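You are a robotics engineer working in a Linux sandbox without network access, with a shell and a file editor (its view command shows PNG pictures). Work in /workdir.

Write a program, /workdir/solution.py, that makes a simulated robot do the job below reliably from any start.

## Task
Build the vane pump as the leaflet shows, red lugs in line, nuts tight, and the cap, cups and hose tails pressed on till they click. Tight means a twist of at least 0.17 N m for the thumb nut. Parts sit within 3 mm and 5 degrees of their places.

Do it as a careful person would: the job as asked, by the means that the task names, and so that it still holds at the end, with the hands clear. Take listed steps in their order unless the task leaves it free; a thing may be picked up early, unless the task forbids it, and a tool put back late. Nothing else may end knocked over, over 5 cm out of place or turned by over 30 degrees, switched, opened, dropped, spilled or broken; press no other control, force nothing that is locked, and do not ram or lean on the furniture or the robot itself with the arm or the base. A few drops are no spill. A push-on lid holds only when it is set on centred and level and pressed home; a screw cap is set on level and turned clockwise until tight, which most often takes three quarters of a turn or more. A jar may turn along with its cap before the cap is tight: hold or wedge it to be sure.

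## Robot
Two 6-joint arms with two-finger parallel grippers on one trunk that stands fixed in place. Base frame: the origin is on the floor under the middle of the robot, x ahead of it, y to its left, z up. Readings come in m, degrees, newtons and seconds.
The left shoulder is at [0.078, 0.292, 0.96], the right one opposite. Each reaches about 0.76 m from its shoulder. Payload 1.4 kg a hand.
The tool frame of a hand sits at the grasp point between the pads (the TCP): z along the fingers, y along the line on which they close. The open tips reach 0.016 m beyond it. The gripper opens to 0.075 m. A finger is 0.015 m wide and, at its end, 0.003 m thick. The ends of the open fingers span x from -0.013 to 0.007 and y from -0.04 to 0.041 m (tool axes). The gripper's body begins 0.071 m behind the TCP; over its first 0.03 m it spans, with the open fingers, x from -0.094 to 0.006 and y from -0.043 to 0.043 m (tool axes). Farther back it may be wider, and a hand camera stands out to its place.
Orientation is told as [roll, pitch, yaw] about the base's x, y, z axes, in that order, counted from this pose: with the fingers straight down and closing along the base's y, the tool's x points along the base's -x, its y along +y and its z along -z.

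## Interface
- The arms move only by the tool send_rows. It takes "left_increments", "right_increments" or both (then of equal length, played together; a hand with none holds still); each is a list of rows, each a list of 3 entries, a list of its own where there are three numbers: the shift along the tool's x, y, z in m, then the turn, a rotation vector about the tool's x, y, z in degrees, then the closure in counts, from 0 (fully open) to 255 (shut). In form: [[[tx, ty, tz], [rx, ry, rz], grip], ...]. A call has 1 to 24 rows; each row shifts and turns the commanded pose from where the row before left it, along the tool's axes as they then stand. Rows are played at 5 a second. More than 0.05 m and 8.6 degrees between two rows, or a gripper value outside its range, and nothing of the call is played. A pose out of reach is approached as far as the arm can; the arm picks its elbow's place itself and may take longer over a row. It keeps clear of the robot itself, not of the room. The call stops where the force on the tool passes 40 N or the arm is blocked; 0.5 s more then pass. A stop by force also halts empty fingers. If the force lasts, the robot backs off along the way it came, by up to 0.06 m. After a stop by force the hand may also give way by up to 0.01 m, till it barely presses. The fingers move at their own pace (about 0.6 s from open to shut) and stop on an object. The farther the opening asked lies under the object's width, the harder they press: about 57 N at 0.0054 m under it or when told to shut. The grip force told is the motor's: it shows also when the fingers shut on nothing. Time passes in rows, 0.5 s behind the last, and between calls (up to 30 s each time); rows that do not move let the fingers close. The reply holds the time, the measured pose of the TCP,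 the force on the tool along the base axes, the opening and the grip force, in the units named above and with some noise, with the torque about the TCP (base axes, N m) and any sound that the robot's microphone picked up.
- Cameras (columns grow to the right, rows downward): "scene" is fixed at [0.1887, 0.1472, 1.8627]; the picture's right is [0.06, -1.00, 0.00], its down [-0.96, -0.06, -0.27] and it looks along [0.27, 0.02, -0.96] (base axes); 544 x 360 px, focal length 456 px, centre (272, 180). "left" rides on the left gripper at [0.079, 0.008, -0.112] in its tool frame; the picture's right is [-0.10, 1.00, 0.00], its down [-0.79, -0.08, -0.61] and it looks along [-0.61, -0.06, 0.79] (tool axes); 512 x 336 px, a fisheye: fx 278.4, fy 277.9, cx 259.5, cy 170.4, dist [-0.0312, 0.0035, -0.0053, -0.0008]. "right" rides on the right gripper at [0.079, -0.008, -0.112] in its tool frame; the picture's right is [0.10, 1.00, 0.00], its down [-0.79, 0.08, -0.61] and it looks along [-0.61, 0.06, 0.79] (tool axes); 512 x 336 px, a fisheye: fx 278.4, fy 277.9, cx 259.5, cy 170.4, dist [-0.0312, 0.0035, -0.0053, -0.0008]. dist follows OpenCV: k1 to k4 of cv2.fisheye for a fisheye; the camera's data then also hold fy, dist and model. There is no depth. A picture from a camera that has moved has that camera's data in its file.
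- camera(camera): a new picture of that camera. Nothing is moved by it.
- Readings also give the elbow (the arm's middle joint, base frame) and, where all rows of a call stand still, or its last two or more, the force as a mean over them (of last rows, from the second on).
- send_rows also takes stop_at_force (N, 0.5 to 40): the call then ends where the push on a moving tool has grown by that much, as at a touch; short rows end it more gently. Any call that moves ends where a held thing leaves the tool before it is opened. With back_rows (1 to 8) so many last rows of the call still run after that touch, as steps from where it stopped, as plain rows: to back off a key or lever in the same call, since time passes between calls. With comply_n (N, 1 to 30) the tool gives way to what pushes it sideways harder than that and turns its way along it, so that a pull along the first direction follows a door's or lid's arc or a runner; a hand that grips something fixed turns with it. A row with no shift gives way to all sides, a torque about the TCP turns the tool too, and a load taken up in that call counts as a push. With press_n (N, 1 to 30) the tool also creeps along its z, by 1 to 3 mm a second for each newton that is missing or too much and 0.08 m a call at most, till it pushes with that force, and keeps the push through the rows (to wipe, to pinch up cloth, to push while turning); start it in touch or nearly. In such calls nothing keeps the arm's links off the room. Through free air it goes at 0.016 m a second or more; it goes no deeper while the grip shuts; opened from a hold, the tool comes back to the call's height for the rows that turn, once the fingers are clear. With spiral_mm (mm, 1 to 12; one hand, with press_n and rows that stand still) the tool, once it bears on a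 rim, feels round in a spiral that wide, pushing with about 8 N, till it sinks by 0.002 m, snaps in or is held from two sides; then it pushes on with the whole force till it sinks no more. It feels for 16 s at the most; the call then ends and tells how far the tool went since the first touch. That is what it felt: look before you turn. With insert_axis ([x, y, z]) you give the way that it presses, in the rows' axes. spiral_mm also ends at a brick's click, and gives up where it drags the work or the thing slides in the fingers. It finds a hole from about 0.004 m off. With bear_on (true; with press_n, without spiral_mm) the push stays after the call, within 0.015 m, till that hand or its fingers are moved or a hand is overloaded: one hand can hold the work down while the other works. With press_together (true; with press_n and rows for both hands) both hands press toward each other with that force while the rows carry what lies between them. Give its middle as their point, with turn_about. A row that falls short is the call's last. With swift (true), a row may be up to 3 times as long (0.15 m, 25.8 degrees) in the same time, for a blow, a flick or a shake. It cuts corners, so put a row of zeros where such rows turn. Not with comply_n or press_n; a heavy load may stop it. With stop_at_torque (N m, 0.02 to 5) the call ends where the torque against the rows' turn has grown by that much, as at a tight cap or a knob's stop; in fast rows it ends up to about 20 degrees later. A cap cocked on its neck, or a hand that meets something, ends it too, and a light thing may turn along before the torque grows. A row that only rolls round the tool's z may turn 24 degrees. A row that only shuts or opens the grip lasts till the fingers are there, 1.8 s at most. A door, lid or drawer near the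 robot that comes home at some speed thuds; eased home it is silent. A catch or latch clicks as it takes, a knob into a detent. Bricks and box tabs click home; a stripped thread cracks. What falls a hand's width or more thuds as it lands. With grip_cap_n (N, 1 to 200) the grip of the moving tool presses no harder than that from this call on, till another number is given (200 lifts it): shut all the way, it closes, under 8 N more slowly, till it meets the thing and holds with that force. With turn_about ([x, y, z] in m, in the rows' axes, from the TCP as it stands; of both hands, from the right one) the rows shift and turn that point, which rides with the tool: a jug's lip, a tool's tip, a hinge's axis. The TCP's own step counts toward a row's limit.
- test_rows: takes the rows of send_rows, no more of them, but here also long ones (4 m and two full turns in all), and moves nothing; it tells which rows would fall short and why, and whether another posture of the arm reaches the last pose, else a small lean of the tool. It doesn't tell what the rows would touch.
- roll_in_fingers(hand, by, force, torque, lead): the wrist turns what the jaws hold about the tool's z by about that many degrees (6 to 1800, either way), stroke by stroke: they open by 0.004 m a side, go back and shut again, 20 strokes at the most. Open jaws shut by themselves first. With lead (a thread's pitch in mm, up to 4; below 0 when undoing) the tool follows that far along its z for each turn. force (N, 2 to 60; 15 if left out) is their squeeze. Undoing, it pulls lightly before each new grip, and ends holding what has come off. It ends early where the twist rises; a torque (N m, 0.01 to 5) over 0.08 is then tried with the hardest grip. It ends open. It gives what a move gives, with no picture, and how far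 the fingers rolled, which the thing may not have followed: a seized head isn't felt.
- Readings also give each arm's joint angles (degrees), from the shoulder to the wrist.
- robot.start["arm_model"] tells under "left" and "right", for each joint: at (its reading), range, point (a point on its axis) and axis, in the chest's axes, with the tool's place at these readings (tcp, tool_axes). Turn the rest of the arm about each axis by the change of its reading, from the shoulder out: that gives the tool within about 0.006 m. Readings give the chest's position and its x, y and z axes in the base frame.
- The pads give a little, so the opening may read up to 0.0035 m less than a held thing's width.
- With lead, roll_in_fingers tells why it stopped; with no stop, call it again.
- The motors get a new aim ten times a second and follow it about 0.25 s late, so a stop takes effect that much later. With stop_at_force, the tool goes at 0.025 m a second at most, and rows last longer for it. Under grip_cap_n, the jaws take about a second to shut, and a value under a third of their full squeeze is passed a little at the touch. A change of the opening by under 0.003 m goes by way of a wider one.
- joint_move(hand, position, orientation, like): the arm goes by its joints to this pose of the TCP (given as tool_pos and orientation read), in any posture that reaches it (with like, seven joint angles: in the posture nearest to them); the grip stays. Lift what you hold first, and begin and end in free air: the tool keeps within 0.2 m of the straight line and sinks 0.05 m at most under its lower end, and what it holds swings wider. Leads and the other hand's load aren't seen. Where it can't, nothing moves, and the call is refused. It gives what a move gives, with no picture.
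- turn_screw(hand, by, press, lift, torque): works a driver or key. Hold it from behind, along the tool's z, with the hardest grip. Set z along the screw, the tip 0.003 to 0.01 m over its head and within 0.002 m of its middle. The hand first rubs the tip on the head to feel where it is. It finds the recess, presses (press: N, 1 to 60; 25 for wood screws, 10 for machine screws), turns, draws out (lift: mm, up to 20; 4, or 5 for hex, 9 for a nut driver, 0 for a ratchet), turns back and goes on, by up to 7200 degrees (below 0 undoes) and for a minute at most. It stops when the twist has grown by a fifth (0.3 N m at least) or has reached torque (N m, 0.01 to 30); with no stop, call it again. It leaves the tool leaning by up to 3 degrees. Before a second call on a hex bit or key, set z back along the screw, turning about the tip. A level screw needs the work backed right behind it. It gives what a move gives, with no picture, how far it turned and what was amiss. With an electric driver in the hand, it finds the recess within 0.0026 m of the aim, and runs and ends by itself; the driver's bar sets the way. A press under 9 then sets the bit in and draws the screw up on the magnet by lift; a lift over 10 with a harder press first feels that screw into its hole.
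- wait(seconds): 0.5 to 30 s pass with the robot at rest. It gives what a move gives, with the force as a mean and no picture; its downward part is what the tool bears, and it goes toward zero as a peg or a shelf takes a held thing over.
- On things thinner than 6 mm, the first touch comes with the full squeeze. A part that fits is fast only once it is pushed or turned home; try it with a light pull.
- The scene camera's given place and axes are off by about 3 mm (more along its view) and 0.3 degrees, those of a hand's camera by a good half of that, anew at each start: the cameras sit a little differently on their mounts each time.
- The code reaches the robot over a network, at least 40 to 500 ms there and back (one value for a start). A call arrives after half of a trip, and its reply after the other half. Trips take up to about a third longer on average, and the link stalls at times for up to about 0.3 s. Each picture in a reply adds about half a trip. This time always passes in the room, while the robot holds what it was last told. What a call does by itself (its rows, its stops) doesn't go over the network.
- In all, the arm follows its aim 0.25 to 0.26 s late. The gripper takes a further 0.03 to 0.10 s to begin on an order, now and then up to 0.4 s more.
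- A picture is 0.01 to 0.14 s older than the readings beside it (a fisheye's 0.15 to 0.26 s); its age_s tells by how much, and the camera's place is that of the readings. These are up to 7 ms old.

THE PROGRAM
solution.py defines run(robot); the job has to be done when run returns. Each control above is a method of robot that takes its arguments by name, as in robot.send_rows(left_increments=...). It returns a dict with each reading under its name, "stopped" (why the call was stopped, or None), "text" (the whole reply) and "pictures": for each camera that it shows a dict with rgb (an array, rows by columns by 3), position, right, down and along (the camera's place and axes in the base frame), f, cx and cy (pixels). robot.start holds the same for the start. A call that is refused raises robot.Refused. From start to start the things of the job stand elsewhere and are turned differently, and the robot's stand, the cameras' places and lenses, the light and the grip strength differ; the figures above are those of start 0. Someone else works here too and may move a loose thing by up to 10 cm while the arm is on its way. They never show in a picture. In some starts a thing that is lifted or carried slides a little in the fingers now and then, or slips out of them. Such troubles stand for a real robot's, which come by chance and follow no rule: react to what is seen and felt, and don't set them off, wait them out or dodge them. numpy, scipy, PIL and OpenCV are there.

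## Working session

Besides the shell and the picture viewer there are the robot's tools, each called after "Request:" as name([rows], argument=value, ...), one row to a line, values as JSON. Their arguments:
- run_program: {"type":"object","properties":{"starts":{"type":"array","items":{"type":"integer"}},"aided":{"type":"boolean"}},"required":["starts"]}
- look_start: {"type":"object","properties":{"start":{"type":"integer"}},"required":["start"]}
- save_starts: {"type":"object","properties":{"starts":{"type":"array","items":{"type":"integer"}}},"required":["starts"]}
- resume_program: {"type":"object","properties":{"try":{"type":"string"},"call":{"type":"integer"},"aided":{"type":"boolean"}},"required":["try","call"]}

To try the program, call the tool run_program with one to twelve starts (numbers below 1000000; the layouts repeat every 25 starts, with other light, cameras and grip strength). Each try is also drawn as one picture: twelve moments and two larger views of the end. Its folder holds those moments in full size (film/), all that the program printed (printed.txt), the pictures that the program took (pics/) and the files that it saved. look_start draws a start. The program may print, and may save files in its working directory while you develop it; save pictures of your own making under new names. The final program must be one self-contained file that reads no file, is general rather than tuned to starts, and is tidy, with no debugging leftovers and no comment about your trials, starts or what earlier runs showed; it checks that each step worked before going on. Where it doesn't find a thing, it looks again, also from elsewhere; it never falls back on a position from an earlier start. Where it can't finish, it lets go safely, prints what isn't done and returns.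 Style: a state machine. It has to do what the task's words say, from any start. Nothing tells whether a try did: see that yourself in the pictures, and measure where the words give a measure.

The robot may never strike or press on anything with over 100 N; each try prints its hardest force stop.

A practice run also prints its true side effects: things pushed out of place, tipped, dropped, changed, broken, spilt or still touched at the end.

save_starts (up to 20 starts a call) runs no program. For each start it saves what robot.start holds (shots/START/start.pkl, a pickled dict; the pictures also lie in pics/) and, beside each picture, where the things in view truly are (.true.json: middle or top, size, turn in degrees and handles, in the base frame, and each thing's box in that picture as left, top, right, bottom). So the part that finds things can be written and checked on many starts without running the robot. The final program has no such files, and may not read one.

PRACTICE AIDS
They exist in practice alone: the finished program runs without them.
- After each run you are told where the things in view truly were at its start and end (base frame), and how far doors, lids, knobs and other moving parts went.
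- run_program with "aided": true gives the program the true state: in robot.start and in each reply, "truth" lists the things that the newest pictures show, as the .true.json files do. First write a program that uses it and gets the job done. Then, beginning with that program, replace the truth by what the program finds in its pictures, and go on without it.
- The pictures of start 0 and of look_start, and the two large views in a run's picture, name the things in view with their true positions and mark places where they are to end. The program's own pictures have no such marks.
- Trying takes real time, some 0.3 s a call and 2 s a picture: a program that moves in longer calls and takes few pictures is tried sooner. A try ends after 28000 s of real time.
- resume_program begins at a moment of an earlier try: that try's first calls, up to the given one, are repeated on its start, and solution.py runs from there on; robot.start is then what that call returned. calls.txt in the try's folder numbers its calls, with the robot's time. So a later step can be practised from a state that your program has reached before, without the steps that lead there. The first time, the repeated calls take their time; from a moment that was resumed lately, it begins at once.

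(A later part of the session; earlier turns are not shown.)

View /workdir/v/a.png

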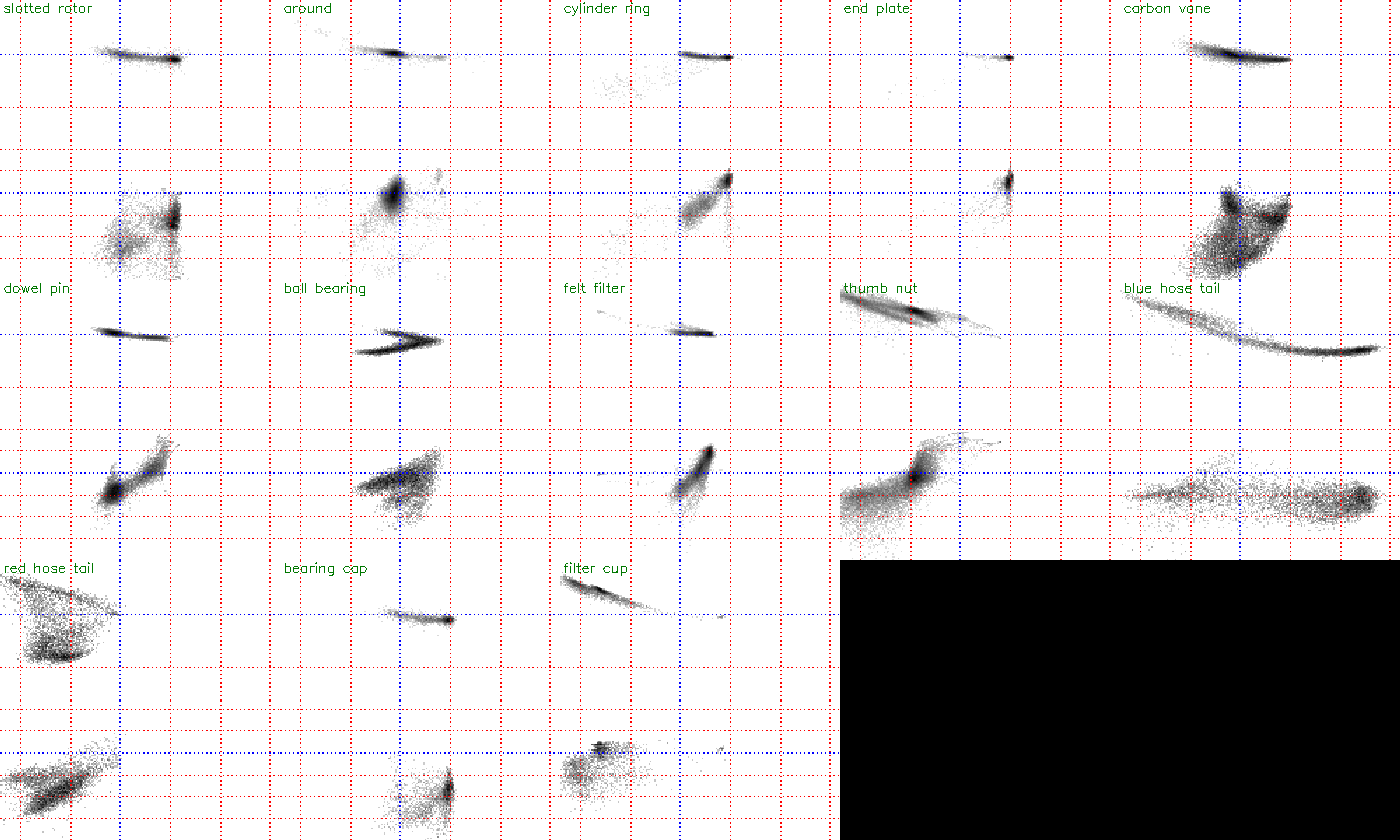

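```bash
cd /workdir; wc -l src/* dev/*.py
```

```text
    15 src/00_head.py
   389 src/10_geo.py
   301 src/20_arm.py
   120 src/30_parts.py
    96 src/40_cal.py
    63 src/45_find.py
    81 src/50_plan.py
    65 dev/ba.py
    29 dev/ba0.py
    33 dev/ba_base.py
    48 dev/ba_base2.py
    27 dev/ba_base3.py
    27 dev/ba_base4.py
    15 dev/ba_hold.py
    51 dev/ba_parts.py
    16 dev/ba_rack.py
    26 dev/ba_ring.py
    24 dev/basepos.py
    22 dev/cal2.py
    23 dev/cal3.py
    33 dev/cal4.py
    46 dev/cal5.py
    52 dev/cal6.py
    37 dev/calan.py
    18 dev/col0.py
    31 dev/col1.py
     7 dev/crops.py
    17 dev/ds.py
   121 dev/e1.py
    96 dev/e2.py
    70 dev/fing.py
     8 dev/fr.py
     7 dev/fr2.py
    13 dev/fr3.py
    44 dev/kin0.py
    22 dev/lag1.py
    24 dev/lag2.py
    52 dev/lib0.py
    88 dev/lib1.py
     7 dev/load.py
     5 dev/m2.py
    19 dev/mont.py
    20 dev/p1.py
    12 dev/plot.py
     7 dev/ss.py
    24 dev/stiff.py
     9 dev/t1.py
    19 dev/t2.py
    21 dev/t3.py
    11 dev/t4.py
    12 dev/t5.py
    16 dev/t6.py
    20 dev/t7.py
    11 dev/t8.py
     8 dev/zoom.py
  2478 total
```

```bash
cd /workdir; cat src/00_head.py src/10_geo.py
```

```text
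"""Builds the vane pump of the leaflet with two arms, guided by the hand cameras."""
import contextlib
import copy
import functools
import heapq
import itertools
import math

import cv2
import numpy as np
from scipy.spatial.transform import Rotation

MM = 0.001
TABLE = 0.74
UP = np.array([0.0, 0.0, 1.0])


# ---------------------------------------------------------------- poses

def turn(axis, degrees):
    """Rotation matrix about a named axis."""
    c, s = math.cos(math.radians(degrees)), math.sin(math.radians(degrees))
    i, j = {"x": (1, 2), "y": (2, 0), "z": (0, 1)}[axis]
    R = np.eye(3)
    R[i, i], R[i, j], R[j, i], R[j, j] = c, -s, s, c
    return R


def from_rotvec(radians):
    return cv2.Rodrigues(np.asarray(radians, float))[0]


def to_rotvec(R):
    sine = np.array([R[2, 1] - R[1, 2], R[0, 2] - R[2, 0], R[1, 0] - R[0, 1]]) / 2
    size, cosine = math.hypot(*sine), (R[0, 0] + R[1, 1] + R[2, 2] - 1) / 2
    if cosine < -0.9:
        return Rotation.from_matrix(R).as_rotvec()
    return sine * math.atan2(size, cosine) / max(size, 1e-15)


def pose(position=(0, 0, 0), R=None):
    T = np.eye(4)
    T[:3, 3] = position
    if R is not None:
        T[:3, :3] = R
    return T


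def inverse(T):
    return pose(-T[:3, :3].T @ T[:3, 3], T[:3, :3].T)


def carry(T, points):
    return np.asarray(points, float) @ T[:3, :3].T + T[:3, 3]


def shifted(T, step):
    return pose(T[:3, 3] + step, T[:3, :3])


def turned_about(T, R, point):
    return pose(point + R @ (T[:3, 3] - point), R @ T[:3, :3])


def unit(v):
    return v / np.maximum(np.linalg.norm(v, axis=-1, keepdims=True), 1e-12)


def wrap(degrees, period=360.0):
    return (degrees + period / 2) % period - period / 2


def heading(v):
    return math.degrees(math.atan2(v[1], v[0]))


def flat(degrees):
    """Level unit vector with this heading."""
    return turn("z", degrees)[:, 0]


def angle_between(a, b):
    return math.degrees(math.acos(np.clip(unit(a) @ unit(b), -1, 1)))


def swing(a, b):
    """Smallest rotation that takes direction a to direction b."""
    return from_rotvec(unit(np.cross(a, b)) * math.radians(angle_between(a, b)))


# ---------------------------------------------------------------- shapes

class Shape:
    """Upright cylinders and prisms, given in mm, with sample points along their edges."""

    def __init__(self, spacing=2.0):
        self.spacing = spacing
        self.rounds, self.prisms, self.edges = [], [], []

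    def circle(self, x, y, r, z, weight=1.0, dark=0):
        """dark: 1 where the inside is the darker side, -1 where the outside is."""
        count = max(10, int(2 * math.pi * round(r) / self.spacing))
        a = np.arange(count) * 2 * math.pi / count
        out = np.stack([np.cos(a), np.sin(a), 0 * a], 1)
        self.edges.append(((out * r + [x, y, z]) * MM, np.cross(UP, out), -out * dark, np.full(count, weight)))
        return self

    def line(self, a, b, weight=1.0, dark=(0, 0, 0)):
        a, b = np.array(a, float), np.array(b, float)
        count = max(2, int(np.linalg.norm(b - a) / self.spacing + 0.01))
        t = (np.arange(count)[:, None] + 0.5) / count
        self.edges.append(((a + t * (b - a)) * MM, np.tile(unit(b - a), (count, 1)),
                           np.tile(np.array(dark, float), (count, 1)), np.full(count, weight)))
        return self

    def outline(self, corners, z, weight=1.0, dark=0):
        """corners run anticlockwise."""
        for a, b in zip(corners, corners[1:] + corners[:1]):
            inward = unit(np.array([a[1] - b[1], b[0] - a[0], 0.0]))
            self.line((*a, z), (*b, z), weight, inward * dark)
        return self

    def cylinder(self, x, y, r, z0, z1, top=1.0, side=1.0, foot=1.0, bore=None):
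        """top, side and foot weigh its edges; bore is (x, y, r) of a hole that one can see through."""
        self.rounds.append((x * MM, y * MM, r * MM, z0 * MM, z1 * MM, side, bore and [v * MM for v in bore]))
        for z, weight in ((z1, top), (z0, foot)):
            if weight:
                self.circle(x, y, r, z, weight)
        return self

    def prism(self, corners, z0, z1, top=1.0, side=1.0, foot=1.0):
        self.prisms.append((np.array(corners, float) * MM, z0 * MM, z1 * MM))
        for z, weight in ((z1, top), (z0, foot)):
            if weight:
                self.outline(corners, z, weight)
        for corner in corners if side else ():
            self.line((*corner, z0), (*corner, z1), side)
        return self

    def samples(self, eye):
        """Edge points, their directions, darker sides and weights, with the outlines seen from eye."""
        edges = list(self.edges)
        for x, y, r, z0, z1, weight, _ in self.rounds:
            if not weight:
                continue
            distance = math.hypot(eye[0] - x, eye[1] - y)
            count = max(1, int((z1 - z0) / (self.spacing * MM) + 0.01))
            z = z0 + (np.arange(count) + 0.5) / count * (z1 - z0)
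            for sign in (-1, 1):
                a = math.atan2(eye[1] - y, eye[0] - x) + sign * math.acos(min(1.0, r / max(distance, 1e-9)))
                points = np.stack([0 * z + x + r * math.cos(a), 0 * z + y + r * math.sin(a), z], 1)
                edges.append((points, np.tile(UP, (count, 1)), np.zeros((count, 3)), np.full(count, weight)))
        return [np.concatenate(column) for column in zip(*edges)]

    def pieces(self):
        """Corner points of convex pieces that make up the solids."""
        rim = np.array([flat(a)[:2] for a in range(0, 361, 15)])
        plans = list(self.prisms)
        for x, y, r, z0, z1, _, bore in self.rounds:
            outer = rim * r + [x, y]
            if bore:
                inner = rim * bore[2] + bore[:2]
                plans += [(np.r_[outer[k:k + 2], inner[k:k + 2]], z0, z1) for k in range(len(rim) - 1)]
            else:
                plans.append((outer, z0, z1))
        for corners, z0, z1 in plans:
            yield np.c_[np.tile(corners, (2, 1)), np.repeat([z0, z1], len(corners))]

    def spans(self, start, step, grow):
        """For each solid, the range of t in which start + t * step is inside it."""
        step = np.where(np.abs(step) < 1e-9, 1e-9, step)

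        def between(z0, z1):
            a, b = (z0 - grow - start[:, 2]) / step[:, 2], (z1 + grow - start[:, 2]) / step[:, 2]
            return np.minimum(a, b), np.maximum(a, b)

        def within(x, y, r):
            ox, oy = start[:, 0] - x, start[:, 1] - y
            a = step[:, 0] ** 2 + step[:, 1] ** 2
            b = (ox * step[:, 0] + oy * step[:, 1]) / a
            square = b * b - (ox * ox + oy * oy - r * r) / a
            root = np.where(square > 0, np.sqrt(np.abs(square)), -1e6)
            return -b - root, -b + root

        for x, y, r, z0, z1, _, bore in self.rounds:
            (a, b), (c, d) = between(z0, z1), within(x, y, r + grow)
            enter, leave = np.maximum(a, c), np.minimum(b, d)
            if bore:
                c, d = within(bore[0], bore[1], bore[2] - grow)
                yield enter, np.minimum(leave, c)
                yield np.maximum(enter, d), leave
            else:
                yield enter, leave
        for corners, z0, z1 in self.prisms:
            enter, leave = between(z0, z1)
            for a, b in zip(corners, np.roll(corners, -1, 0)):
                out = unit(np.array([b[1] - a[1], a[0] - b[0]]))
                rate = step[:, :2] @ out
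                t = (grow - (start[:, :2] - a) @ out) / np.where(np.abs(rate) < 1e-12, 1e-12, rate)
                enter = np.where(rate < 0, np.maximum(enter, t), enter)
                leave = np.where(rate < 0, leave, np.minimum(leave, t))
            yield enter, leave

    def hides(self, points, eye, grow=-0.1 * MM, skip=0.0):
        """Which points lie behind this shape as seen from eye, leaving out the first skip metres."""
        step = eye - points
        first = skip / np.linalg.norm(step, axis=1)
        hidden = np.zeros(len(points), bool)
        for enter, leave in self.spans(points, step, grow):
            hidden |= np.maximum(enter, first) < np.minimum(leave, 1)
        return hidden


def rectangle(x0, x1, y0, y1):
    return [(x0, y0), (x1, y0), (x1, y1), (x0, y1)]


# ---------------------------------------------------------------- pictures

class Picture:
    """A camera's picture; eye is the camera's pose (right, down, along) as best known."""

    def __init__(self, data):
        self.rgb = np.ascontiguousarray(data["rgb"])
        self.size = self.rgb.shape[:2]
        self.focal = np.array([data["f"], data.get("fy", data["f"])])
        self.centre = np.array([data["cx"], data["cy"]]) - 0.5
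        self.dist = np.asarray(data["dist"], float) if data.get("model") == "fisheye" else None
        axes = np.stack([data["right"], data["down"], data["along"]], 1)
        self.eye = pose(data["position"], Rotation.from_matrix(axes).as_matrix())
        lit = cv2.morphologyEx((self.rgb.max(2) > 2).astype(np.uint8), cv2.MORPH_CLOSE, np.ones((9, 9)))
        self.free = cv2.erode(lit, np.ones((7, 7)), borderValue=0) > 0
        self.wood = np.zeros(3, np.float32)

    @property
    @functools.lru_cache(maxsize=4)
    def tones(self):
        smooth = cv2.GaussianBlur(self.rgb.astype(np.float32), (0, 0), 0.6)
        return smooth @ np.float32([[0.3, 1, -1], [0.5, 0, 2], [0.2, -1, -1]])

    def hues_of(self, rgb):
        """How much bluer, greener and brighter than the bench's wood these colours are, as logarithms."""
        return np.log(np.asarray(rgb, np.float32) + 8) @ np.float32([[-1, -0.5, 0], [0, 1, 1], [1, -0.5, 0]]) - self.wood

    def bent(self, angle):
        return angle * (1 + sum(k * angle ** (2 * i + 2) for i, k in enumerate(self.dist)))

    def pixels(self, local):
        """Pixels of points given in the camera's axes."""
        if self.dist is None:
            return self.centre + self.focal * local[..., :2] / np.maximum(local[..., 2:], 1e-6)
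        r = np.maximum(np.hypot(local[..., 0], local[..., 1]), 1e-12)
        angle = np.arctan2(r, local[..., 2])
        radius = self.bent(np.minimum(angle, 1.3)) + np.maximum(angle - 1.3, 0)
        return self.centre + self.focal * local[..., :2] * (radius / r)[..., None]

    def project(self, points):
        return self.pixels(carry(inverse(self.eye), points))

    def rays(self, pixels):
        """Directions of sight through these pixels, in the base frame."""
        xy = (np.asarray(pixels, float) - self.centre) / self.focal
        r = np.maximum(np.linalg.norm(xy, axis=-1, keepdims=True), 1e-9)
        angle = np.arctan(r) if self.dist is None else r.copy()
        for _ in range(0 if self.dist is None else 8):
            angle += r - self.bent(angle)
        return np.concatenate([xy / r * np.sin(angle), np.cos(angle)], -1) @ self.eye[:3, :3].T

    def on_level(self, pixels, z):
        rays = self.rays(pixels)
        return self.eye[:3, 3] + rays * (z - self.eye[2, 3]) / np.minimum(rays[..., 2:], -1e-3)

    def shows(self, pixels):
        x, y = np.round(pixels[..., 0]).astype(int), np.round(pixels[..., 1]).astype(int)
        inside = (x >= 0) & (y >= 0) & (x < self.size[1]) & (y < self.size[0])
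        return inside & self.free[np.clip(y, 0, self.size[0] - 1), np.clip(x, 0, self.size[1] - 1)]

    def hide(self, points, margin):
        """Leaves the convex outline of these points out of all measuring."""
        hull = cv2.convexHull(np.clip(np.round(self.project(points)), -2000, 2000).astype(np.int32))
        mask = cv2.fillConvexPoly(np.zeros(self.size, np.uint8), hull, 1)
        cv2.polylines(mask, [hull], True, 1, 2 * margin + 1)
        self.free = self.free & (mask == 0)

    @functools.lru_cache(maxsize=2)
    def edges(self):
        """How clearly an edge runs through each pixel, for eight directions of its normal."""
        gx, gy = (cv2.Sobel(self.tones, -1, *d) / 8 / (self.tones[..., :1] + 30) for d in ((1, 0), (0, 1)))
        xx, xy, yy = (gx * gx).sum(2), (gx * gy).sum(2), (gy * gy).sum(2)
        return [np.clip(((xx - yy) * math.cos(a) + 2 * xy * math.sin(a)) / (xx + yy + 0.04 ** 2), 0, 1) ** 3
                for a in np.arange(8) * math.pi / 4]


def read(image, pixels):
    """Values of an image between its pixels; pixels is an array of rows of (x, y)."""
    return cv2.remap(image, np.ascontiguousarray(pixels, np.float32), None, cv2.INTER_CUBIC,
                     borderMode=cv2.BORDER_REPLICATE)


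# ---------------------------------------------------------------- fitting shapes to edges

def edge_offsets(picture, pixels, normals, dark, reach):
    """Colour steps across each edge point: their offsets in pixels and their strengths."""
    s = np.arange(-reach - 1, reach + 1.01, 0.5)
    along = normals[:, ::-1] * [-1, 1]
    line = pixels[:, None] + s[:, None] * normals[:, None]
    tones = sum(read(picture.tones, line + k * along[:, None]) for k in (-1, 0, 1)) / 3
    slope = tones[:, 2:] - tones[:, :-2]
    strength = np.where(slope[..., 0] * dark[:, None] > 0, 0, np.linalg.norm(slope, axis=2))
    a, b, c = strength[:, :-2], strength[:, 1:-1], strength[:, 2:]
    peak = (b >= a) & (b > c)
    offsets = s[2:-2] + np.where(peak, 0.25 * (a - c) / np.minimum(a - 2 * b + c, -1e-9), 0)
    return offsets, np.where(peak, b / (tones[:, 2:-2, 0] + 30), 0)


def visible_edges(picture, shape, T, blockers=()):
    """The shape's edge points that nothing hides, in its own frame."""
    eye = carry(inverse(T), picture.eye[:3, 3])
    points, runs, dark, weights = shape.samples(eye)
    keep = ~shape.hides(points, eye) & ~shape.hides(points, eye, 0.8 * MM, 8 * MM)
    for other, place in blockers:
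        into = inverse(place)
        keep &= ~other.hides(carry(into @ T, points), carry(into, picture.eye[:3, 3]), 1.2 * MM)
    return points[keep], runs[keep], dark[keep], weights[keep]


def edge_pixels(picture, T, points, runs, dark):
    pixels = picture.project(carry(T, points))
    normals = unit(picture.project(carry(T, points + runs * 1e-4)) - pixels)[:, ::-1] * [1, -1]
    return pixels, normals, np.sign(((picture.project(carry(T, points + dark * 1e-4)) - pixels) * normals).sum(1))


def best_shifts(picture, shape, T, reach, blockers=(), count=1, blur=1.0):
    """Turns of the shape about the camera that lay its edges best on the picture's: (score, pose)."""
    points, runs, dark, weights = visible_edges(picture, shape, T, blockers)
    pixels, normals, _ = edge_pixels(picture, T, points, runs, dark)
    bins = np.round(np.arctan2(normals[:, 1], normals[:, 0]) * 8 / math.pi).astype(int) % 8
    maps = [np.pad(np.where(picture.free, m, 0.15), 2 * reach, constant_values=0.15) for m in picture.edges()]
    score = np.zeros((2 * reach + 1,) * 2, np.float32)
    for (x, y), k, weight in zip(np.round(pixels).astype(int) + reach, bins, weights):
        if 0 <= x < picture.size[1] + 2 * reach and 0 <= y < picture.size[0] + 2 * reach:
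            score += weight * maps[k][y:y + 2 * reach + 1, x:x + 2 * reach + 1]
    score = cv2.GaussianBlur(score, (0, 0), blur) / max(weights.sum(), 1)
    peaks = np.argwhere(score >= cv2.dilate(score, np.ones((5, 5))))
    peaks = peaks[np.argsort(-score[tuple(peaks.T)])][:count]
    middle = pixels.mean(0) if len(pixels) else picture.centre
    return [(float(score[y, x]), turned_about(T, swing(picture.rays(middle), picture.rays(
        middle + [x - reach, y - reach])), picture.eye[:3, 3])) for y, x in peaks]


def spread(turns, slides, axes=np.eye(3)):
    """Covariance of a pose from its deviations in degrees about and mm along these axes."""
    root = np.kron(np.eye(2), axes) * np.r_[turns, slides]
    return root @ root.T + 1e-8 * np.eye(6)


def twisted(T, twist, pivot):
    return shifted(turned_about(T, from_rotvec(np.radians(twist[:3])), pivot), twist[3:] * MM)


def twist_between(A, B, pivot):
    """The turn (degrees) about the pivot and the shift (mm) that take pose A to pose B."""
    D = B @ inverse(A)
    return np.r_[np.degrees(to_rotvec(D[:3, :3])), (carry(D, pivot) - pivot) / MM]


class Fit:
    """A shape's pose, fitted to a picture's edges, given an expected pose and its spread about a pivot."""

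    def __init__(self, picture, shape, expected, covariance, pivot=None, start=None, blockers=(), reach=4):
        self.pivot = expected[:3, 3] if pivot is None else pivot
        self.pose = expected if start is None else start
        self.support = self.seen = self.surprise = 0.0
        prior = self.prior = self.information = np.linalg.inv(covariance)
        widths = [w for w in (8, 6, 4, 3) if w <= reach] + [2, 2, 1.5, 1.5]
        for step, width in enumerate(widths):
            if step % 3 == 0:
                points, runs, dark, weights = visible_edges(picture, shape, self.pose, blockers)
            if len(points) < 4:
                return
            pixels, normals, darker = edge_pixels(picture, self.pose, points, runs, dark)
            offsets, strength = edge_offsets(picture, pixels, normals, darker, math.ceil(width))
            pick = (np.sqrt(np.minimum(strength, 0.2)) * np.exp(-(offsets / width) ** 2)).argmax(1)[:, None]
            offsets, strength = (np.take_along_axis(v, pick, 1)[:, 0] for v in (offsets, strength))
            shown = weights * picture.shows(pixels)
            clear = np.clip((strength - 0.015) / 0.06, 0, 1)
            rates = np.stack([((picture.project(carry(twisted(self.pose, d, self.pivot), points)) - pixels)
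                               * normals).sum(1) for d in np.eye(6) * 0.01], 1) / 0.01
            away = twist_between(expected, self.pose, self.pivot)
            change = np.zeros(6)
            for _ in range(3):
                left = offsets - rates @ change
                trust = shown * clear / (1 + (left / (0.3 * width)) ** 2) / 0.8
                self.information = prior + rates.T @ (rates * trust[:, None])
                change = np.linalg.solve(self.information, rates.T @ (trust * offsets) - prior @ away)
            self.pose = twisted(self.pose, change, self.pivot)
            self.seen = float(shown.sum())
            self.support = float((shown * clear * np.exp(-(left / 0.9) ** 2)).sum() / max(self.seen, 1))
            self.surprise = math.sqrt((away + change) @ prior @ (away + change))

    @property
    def doubt(self):
        """Covariance of the fitted pose about the pivot, allowing for errors that neighbouring edge points share."""
        return np.linalg.inv(self.prior + (self.information - self.prior) / 4)
```

```bash
cd /workdir; cat src/20_arm.py
```

```text
# ---------------------------------------------------------------- the arm's geometry

SIGN = {"left": 1, "right": -1}
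UPPER_ARM, FOREARM, WRIST, ELBOW_BEND = 0.264, 0.2523, 0.0738, 13.75
WRIST_TO_TCP = np.array([0.044, 0.0, 0.1665])
FINGERS_DOWN = np.diag([-1.0, 1.0, -1.0])
LOWEST = np.array([-140.0, -80.0, 26.0, -86.0, 5.0, -115.0])
HIGHEST = np.array([140.0, 112.0, 168.0, 86.0, 175.0, 115.0])
COMMANDABLE = np.array([[-146.0, -86.0, 23.0, -87.5, 3.0, -117.5], [170.0, 116.0, 173.0, 87.5, 177.0, 117.5]])
STIFFNESS = np.array([80.0, 80.0, 80.0, 10.0, 10.0, 10.0])
CRUISE = TABLE + 0.18


def arm_axis(side):
    return np.array([0.06, 0.3 * SIGN[side], 0.96])


def tool_pose(side, q):
    """The TCP's pose for six joint angles."""
    s = SIGN[side]
    slopes = np.radians([q[1], q[1] + q[2] - ELBOW_BEND, q[1] + q[2] + q[3]])
    links = np.array([UPPER_ARM, FOREARM, WRIST])
    swivel = turn("z", -s * q[0])
    R = swivel @ turn("y", sum(q[1:4]) - 180) @ turn("x", s * (q[4] - 90)) @ turn("z", s * q[5]) @ FINGERS_DOWN
    wrist = swivel @ [0.02 + links @ np.sin(slopes), 0, links @ np.cos(slopes)]
    return pose(arm_axis(side) + wrist + R @ WRIST_TO_TCP, R)


def joint_angles(side, T):
    """Joint angles for one or many poses; out of reach, the elbow's angle lies just below its range."""
    s = SIGN[side]
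    wrist = T[..., :3, 3] - T[..., :3, :3] @ WRIST_TO_TCP - arm_axis(side)
    swivel = np.arctan2(wrist[..., 1], wrist[..., 0])
    R, c, n = T[..., :3, :3] @ FINGERS_DOWN, np.cos(swivel)[..., None], np.sin(swivel)[..., None]
    out, across = c * R[..., 0, :] + n * R[..., 1, :], c * R[..., 1, :] - n * R[..., 0, :]
    slope = np.arctan2(out[..., 2], R[..., 2, 2]) + math.pi
    r = np.hypot(wrist[..., 0], wrist[..., 1]) - 0.02 - WRIST * np.sin(slope)
    z = wrist[..., 2] - WRIST * np.cos(slope)
    elbow = np.arccos(np.clip((r * r + z * z - UPPER_ARM ** 2 - FOREARM ** 2) / (2 * UPPER_ARM * FOREARM), -1, 1))
    elbow = np.maximum(elbow, math.radians(LOWEST[2] - ELBOW_BEND - 3))
    shoulder = np.arctan2(r, z) - np.arctan2(FOREARM * np.sin(elbow), UPPER_ARM + FOREARM * np.cos(elbow))
    q = np.stack([-s * swivel, shoulder, elbow, slope - shoulder - elbow,
                  -s * np.arcsin(np.clip(across[..., 2], -1, 1)), s * np.arctan2(across[..., 0], across[..., 1])], -1)
    return np.degrees(q) + [0, 0, ELBOW_BEND, -ELBOW_BEND, 90, 0]


# What makes the tool lie off its reading: the joints' offsets (0-5) and sag (6-8) in degrees, the shift (9-11, mm)
# and tilt (12-13) of the arm's foot, and the errors in mm of the hand's length (14) and of the links (15-18).
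USUAL_FLAWS = np.array([0, -0.2, -0.3, 0, 0, 0, 0.6, 0.8, 1.0, 3, 0, -1.5, 0, -0.55, -3, -1.3, -1.3, 0.5, 0])
FLAW_SIZES = np.array([0.7, 0.5, 0.6, 3, 2, 2, 0.2, 0.3, 0.3, 3, 3, 3, 0.3, 0.35, 3, 2.5, 2.5, 2.5, 2.5])
WORKING_POSTURE = np.array([8.0, 9.0, 100.0, 71.0, 90.0, 8.0])


def foot_shift(side, flaws):
    """The readings are zeroed so that the joints' offsets hardly move the tool in a working posture."""
    offsets = flaws[:6] - USUAL_FLAWS[:6]
    return flaws[9:12] * MM + (tool_pose(side, WORKING_POSTURE) - tool_pose(side, WORKING_POSTURE + offsets))[:3, 3]


def flawed_pose(side, q, flaws):
    slopes = np.radians([q[1], q[1] + q[2] - ELBOW_BEND, q[1] + q[2] + q[3]])
    loads = np.cumsum((np.sin(slopes) * [0.8, 0.5, 0.27])[::-1])[::-1]
    T = tool_pose(side, q + flaws[:6] + np.r_[0, flaws[6:9] * loads, 0, 0])
    links = turn("z", -SIGN[side] * q[0]) @ [flaws[15:18] @ np.sin(slopes), flaws[18], flaws[15:18] @ np.cos(slopes)]
    T = shifted(T, foot_shift(side, flaws) + (links + T[:3, 2] * flaws[14]) * MM)
    return turned_about(T, turn("x", flaws[12]) @ turn("y", flaws[13]), arm_axis(side))


def strain_for(side, q, push):
    """How far the soft joints must be aimed beyond q for the tool to exert this torque and force."""
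    T = tool_pose(side, q)
    rates = np.array([twist_between(T, tool_pose(side, q + step), T[:3, 3]) for step in 0.01 * np.eye(6)]) / 0.01
    return np.degrees(rates @ (push * np.repeat([1, math.degrees(MM)], 3)) / STIFFNESS)


def downward(newtons):
    return np.multiply.outer(newtons, [0, 0, 0, 0, 0, -1.0])


def joint_room(q):
    """Degrees left to the nearest joint limit."""
    return np.minimum(q - LOWEST, HIGHEST - q).min(-1)


def hand_axes(yaw, lean):
    """Tool axes with level closing line, the fingers leaning toward the heading yaw."""
    return turn("z", yaw) @ turn("y", -lean) @ FINGERS_DOWN


def grip_for(width):
    return 255 * (1 - width / 75)


def nominal_mount(side):
    angles = [-37.77, 0, 90 + 5.6 * SIGN[side]]
    return pose([0.0788, 0.00782 * SIGN[side], -0.1132], Rotation.from_euler("xyz", angles, degrees=True).as_matrix())


# The finger's corners as the hand camera sees them, in mm: x, distance from the inner face, z.
FINGER_TIP, FINGER_KINK, FINGER_SHOULDER = (7.53, 1.7, 11.27), (7.9, 6.2, -15.4), (8.08, 21.41, -52.13)
FINGER_BACK = (-6.43, 0, 16.38), (-45.76, 0, -42.97)


def finger_points(corners, sign, width):
    return (np.array(corners, float) + [0, width / 2, 0]) * [1, sign, 1]


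def finger_outline(width):
    """Edges of both fingers that stand out against the bench."""
    shape = Shape(2.5)
    for sign in (1, -1):
        tip, kink, shoulder, a, b = finger_points([FINGER_TIP, FINGER_KINK, FINGER_SHOULDER, *FINGER_BACK], sign, width)
        for start, end, inward in ((tip, kink, -sign), (kink, shoulder, -sign), (a, b, sign)):
            shape.line(start + 0.1 * (end - start), start + 0.9 * (end - start), dark=(0, inward, 0))
        shape.line(tip - [0, 0.8 * sign, 0], tip - [0, 0.2 * sign, 0], 2.0, (0, 0, -1))
    return shape


def gripper_outlines(side, width):
    """Convex pieces of the gripper that cover part of its camera's picture, in mm."""
    for sign in (1, -1):
        yield finger_points([FINGER_TIP, FINGER_KINK, (8, 0, 11), (8, 0, -15), FINGER_BACK[0], (-27, 0, -15)], sign, width)
        yield finger_points([FINGER_KINK, FINGER_SHOULDER, (8, 0, -15), (-27, 0, -15), (6, 24, -64), (6, 0, -66),
                             (-62, 0, -66), (-30, 24, -70)], sign, width)
    for y in range(-42, 42, 14):
        yield np.array([(x, y + step, z) for x in (6, -90) for step in (0, 14) for z in (-74.5, -110)])
    for y in (-20, -1, 18):
        yield np.array([(x, (width / 2 - y - step) * SIGN[side], z)
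                        for x in (6, -8) for step in (0, 19) for z in (-64, -76)])


# ---------------------------------------------------------------- one arm

class Arm:
    """Moves one arm by its true poses and takes its pictures."""

    LAG = np.array([0.17, 0.6, 0.38, 0.22, 0.24, 0.2])
    SLIGHT = np.array([0.06, 0.15, 0.15, 0.2, 0.2, 0.3])

    def __init__(self, robot, side):
        self.robot, self.side = robot, side
        self.errors = USUAL_FLAWS
        self.mount = self.first_mount = nominal_mount(side)
        self.grip, self.wood = 0, np.zeros(3, np.float32)
        self.sag = self.strain = np.array([0, 0, -0.2, 0, 0, 0])
        self.weight, self.load_point = 0.0, np.zeros(3)
        self.note(robot.start)
        self.aim = self.reading

    def note(self, reply):
        self.reply, self.stopped = reply, reply["stopped"]
        R = Rotation.from_euler("xyz", reply[self.side + "_orientation"], degrees=True).as_matrix()
        self.reading = pose(reply[self.side + "_tool_pos"], R @ FINGERS_DOWN)
        self.force = np.array(reply.get(self.side + "_mean force", reply[self.side + "_wrist_force"]))
        self.torque = np.array(reply[self.side + "_wrist_torque"])
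        self.width = reply[self.side + "_gripper_width"] / MM
        self.squeeze = reply[self.side + "_grasp_force"]

    def true_pose(self, reading, errors=None):
        q = joint_angles(self.side, reading)
        return flawed_pose(self.side, q, self.errors if errors is None else errors)

    @property
    def pose(self):
        return self.true_pose(self.reading)

    @property
    def joints(self):
        return joint_angles(self.side, self.reading)

    def rough_joints(self, T):
        """About what the joints must read for the tool to lie truly at one or many poses."""
        moved = np.array(T)
        moved[..., :3, 3] -= foot_shift(self.side, self.errors) + T[..., :3, 2] * self.errors[14] * MM
        return joint_angles(self.side, moved) - self.errors[:6] - [0, 0.3, 0.6, 0, 0, 0]

    def joints_for(self, T):
        wanted = q = self.rough_joints(T)
        for _ in range(2):
            q = q + wanted - self.rough_joints(flawed_pose(self.side, q, self.errors))
        return q

    def picture(self, data=None):
        picture = Picture(data or self.robot.camera(camera=self.side)["pictures"][self.side])
        picture.reading = picture.eye @ inverse(nominal_mount(self.side))
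        picture.arm = self
        self.place(picture)
        for piece in gripper_outlines(self.side, self.width):
            picture.hide(carry(picture.tool, piece * MM), 3)
        return picture

    def place(self, picture):
        picture.tool = self.true_pose(picture.reading)
        picture.eye, picture.wood = picture.tool @ self.mount, self.wood

    def find_mount(self, data):
        """Fits the camera's place on the hand to the open fingers in its picture."""
        picture, shape = Picture(data), finger_outline(self.width)
        picture.eye = self.mount
        loose = spread([0.15] * 3, [0.9, 0.9, 2.2], self.mount[:3, :3])
        start = best_shifts(picture, shape, np.eye(4), 8)[0][1]
        fit = Fit(picture, shape, np.eye(4), loose, self.mount[:3, 3], start, reach=8)
        fit = Fit(picture, shape, np.eye(4), loose, self.mount[:3, 3], fit.pose, reach=4)
        if fit.support > 0.6:
            self.mount = self.first_mount = inverse(fit.pose) @ self.mount
        return fit

    def play(self, aims, grip=None, **options):
        """Sends the commanded pose through these poses; ends early at a stop."""
        self.grip = self.grip if grip is None else int(np.clip(round(grip), 0, 255))
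        steps, last = [], self.aim
        for aim in aims:
            twist = twist_between(last, aim, last[:3, 3])
            count = max(1, math.ceil(max(np.linalg.norm(twist[:3]) / 8.4, np.linalg.norm(twist[3:]) / 49)))
            steps += [twisted(last, twist * (k + 1) / count, last[:3, 3]) for k in range(count)]
            last = aim
        for first in range(0, len(steps), 24):
            chain = [self.aim] + steps[first:first + 24]
            moves = [inverse(a) @ b for a, b in zip(chain, chain[1:])]
            rows = [[m[:3, 3].round(7).tolist(), np.degrees(to_rotvec(m[:3, :3])).round(5).tolist(), self.grip]
                    for m in moves]
            self.note(self.robot.send_rows(**{self.side + "_increments": rows}, **options))
            self.aim = chain[-1]
            if self.stopped or "out of reach" in self.reply["text"]:
                self.let_aim_follow()
                return False
        return True

    def let_aim_follow(self):
        """After a call that ended early, makes the commanded pose a known one again."""
        self.aim, self.strain = self.reading, np.zeros(6)
        if not self.stopped:
            with contextlib.suppress(self.robot.Refused):
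                self.note(self.robot.joint_move(hand=self.side, position=self.reply[self.side + "_tool_pos"],
                                                orientation=self.reply[self.side + "_orientation"]))

    def aim_for(self, q, push, lead=0.0):
        """The pose to command for the joints to read q while the tool bears its load and exerts this push."""
        T = tool_pose(self.side, q)
        push = push + np.r_[np.cross(T[:3, :3] @ self.load_point, UP), UP] * self.weight
        self.strain = self.sag + (strain_for(self.side, q, push) if push.any() else 0)
        return tool_pose(self.side, np.clip(q + lead + self.strain, *COMMANDABLE))

    def reach(self, path, rest=3, grip=None, pushes=None, **options):
        """Follows joint angles as they shall read, leading each joint by its friction.

        In touch with something, pushes gives the torque and force that the tool shall exert, in all rows or each."""
        held, aims, free = self.joints, [], pushes is None
        lead = np.clip(joint_angles(self.side, self.aim) - self.strain - held, -self.LAG, self.LAG)
        for q, push in zip(path, np.broadcast_to(np.zeros(6) if free else pushes, (len(path), 6))):
            moving = np.abs(q - held) > self.SLIGHT
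            lead, held = np.where(moving, np.sign(q - held) * self.LAG, lead), np.where(moving, q, held)
            aims.append(self.aim_for(q, push, lead))
        done = self.play(aims + aims[-1:] * rest, grip, **options)
        if done and free and rest:
            self.sag = np.clip(self.sag + (path[-1] - self.joints) * [0, 0.3, 0.3, 0.3, 0.2, 0], -2, 2)
        return done

    def line(self, T, pace=20.0):
        """Joint angles along the straight way to T, pace mm a row at the most."""
        start = self.pose
        twist = twist_between(start, T, start[:3, 3])
        count = max(1, math.ceil(max(np.linalg.norm(twist[:3]) * 3, np.linalg.norm(twist[3:])) / pace))
        return [self.joints_for(twisted(start, twist * (k + 1) / count, start[:3, 3])) for k in range(count)]

    def move(self, T, pace=20.0, **options):
        return self.reach(self.line(T, pace), **options)

    def ease(self):
        """Takes all strain off the joints, so that the tool stays where it is."""
        return self.play([self.aim_for(self.joints, np.zeros(6))])

    def open_to(self, width, **options):
        return self.play([self.aim], grip_for(width), **options)

    def raised(self, q, height):
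        """The posture with the TCP at least this high, as nearly over its place as the joints allow."""
        T = tool_pose(self.side, q)
        if T[2, 3] >= height:
            return q
        return np.clip(joint_angles(self.side, shifted(T, UP * (height - T[2, 3]))), LOWEST, HIGHEST)

    def climb(self, q, height):
        z = tool_pose(self.side, q)[2, 3]
        return [self.raised(q, h) for h in np.linspace(z, height, math.ceil(max(height - z, 0) / 0.02) + 1)]

    def travel(self, T, relief=None, load=np.zeros((0, 3)), **options):
        """Goes up, across and down to T, high enough for the hand and the points of its load to clear the relief."""
        start, end = self.joints, self.joints_for(T)
        count = math.ceil(max(np.abs(end - start).max() / 6, math.dist(self.pose[:3, 3], T[:3, 3]) / 0.035, 1))
        across, heights = np.linspace(start, end, count + 1), np.full(count + 1, CRUISE)
        if relief:
            poses = np.array([flawed_pose(self.side, q, self.errors) for q in np.linspace(start, end, 4 * count + 1)])
            depths = relief.depths(poses, np.r_[hand_points(self.side, round(self.width)), load])[-1]
            needed = np.pad(poses[:, 2, 3] + (depths + 15) * MM + self.reading[2, 3] - self.pose[2, 3], 4, "edge")
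            needed = np.array([needed[4 * k:4 * k + 9].max() for k in range(count + 1)])
            heights = np.minimum(np.maximum.accumulate(needed), np.maximum.accumulate(needed[::-1])[::-1])
        path = [self.raised(q, height) for q, height in zip(across[1:-1], heights[1:])]
        return self.reach(self.climb(start, heights[0])[1:] + path + self.climb(end, heights[-1])[::-1], **options)
```

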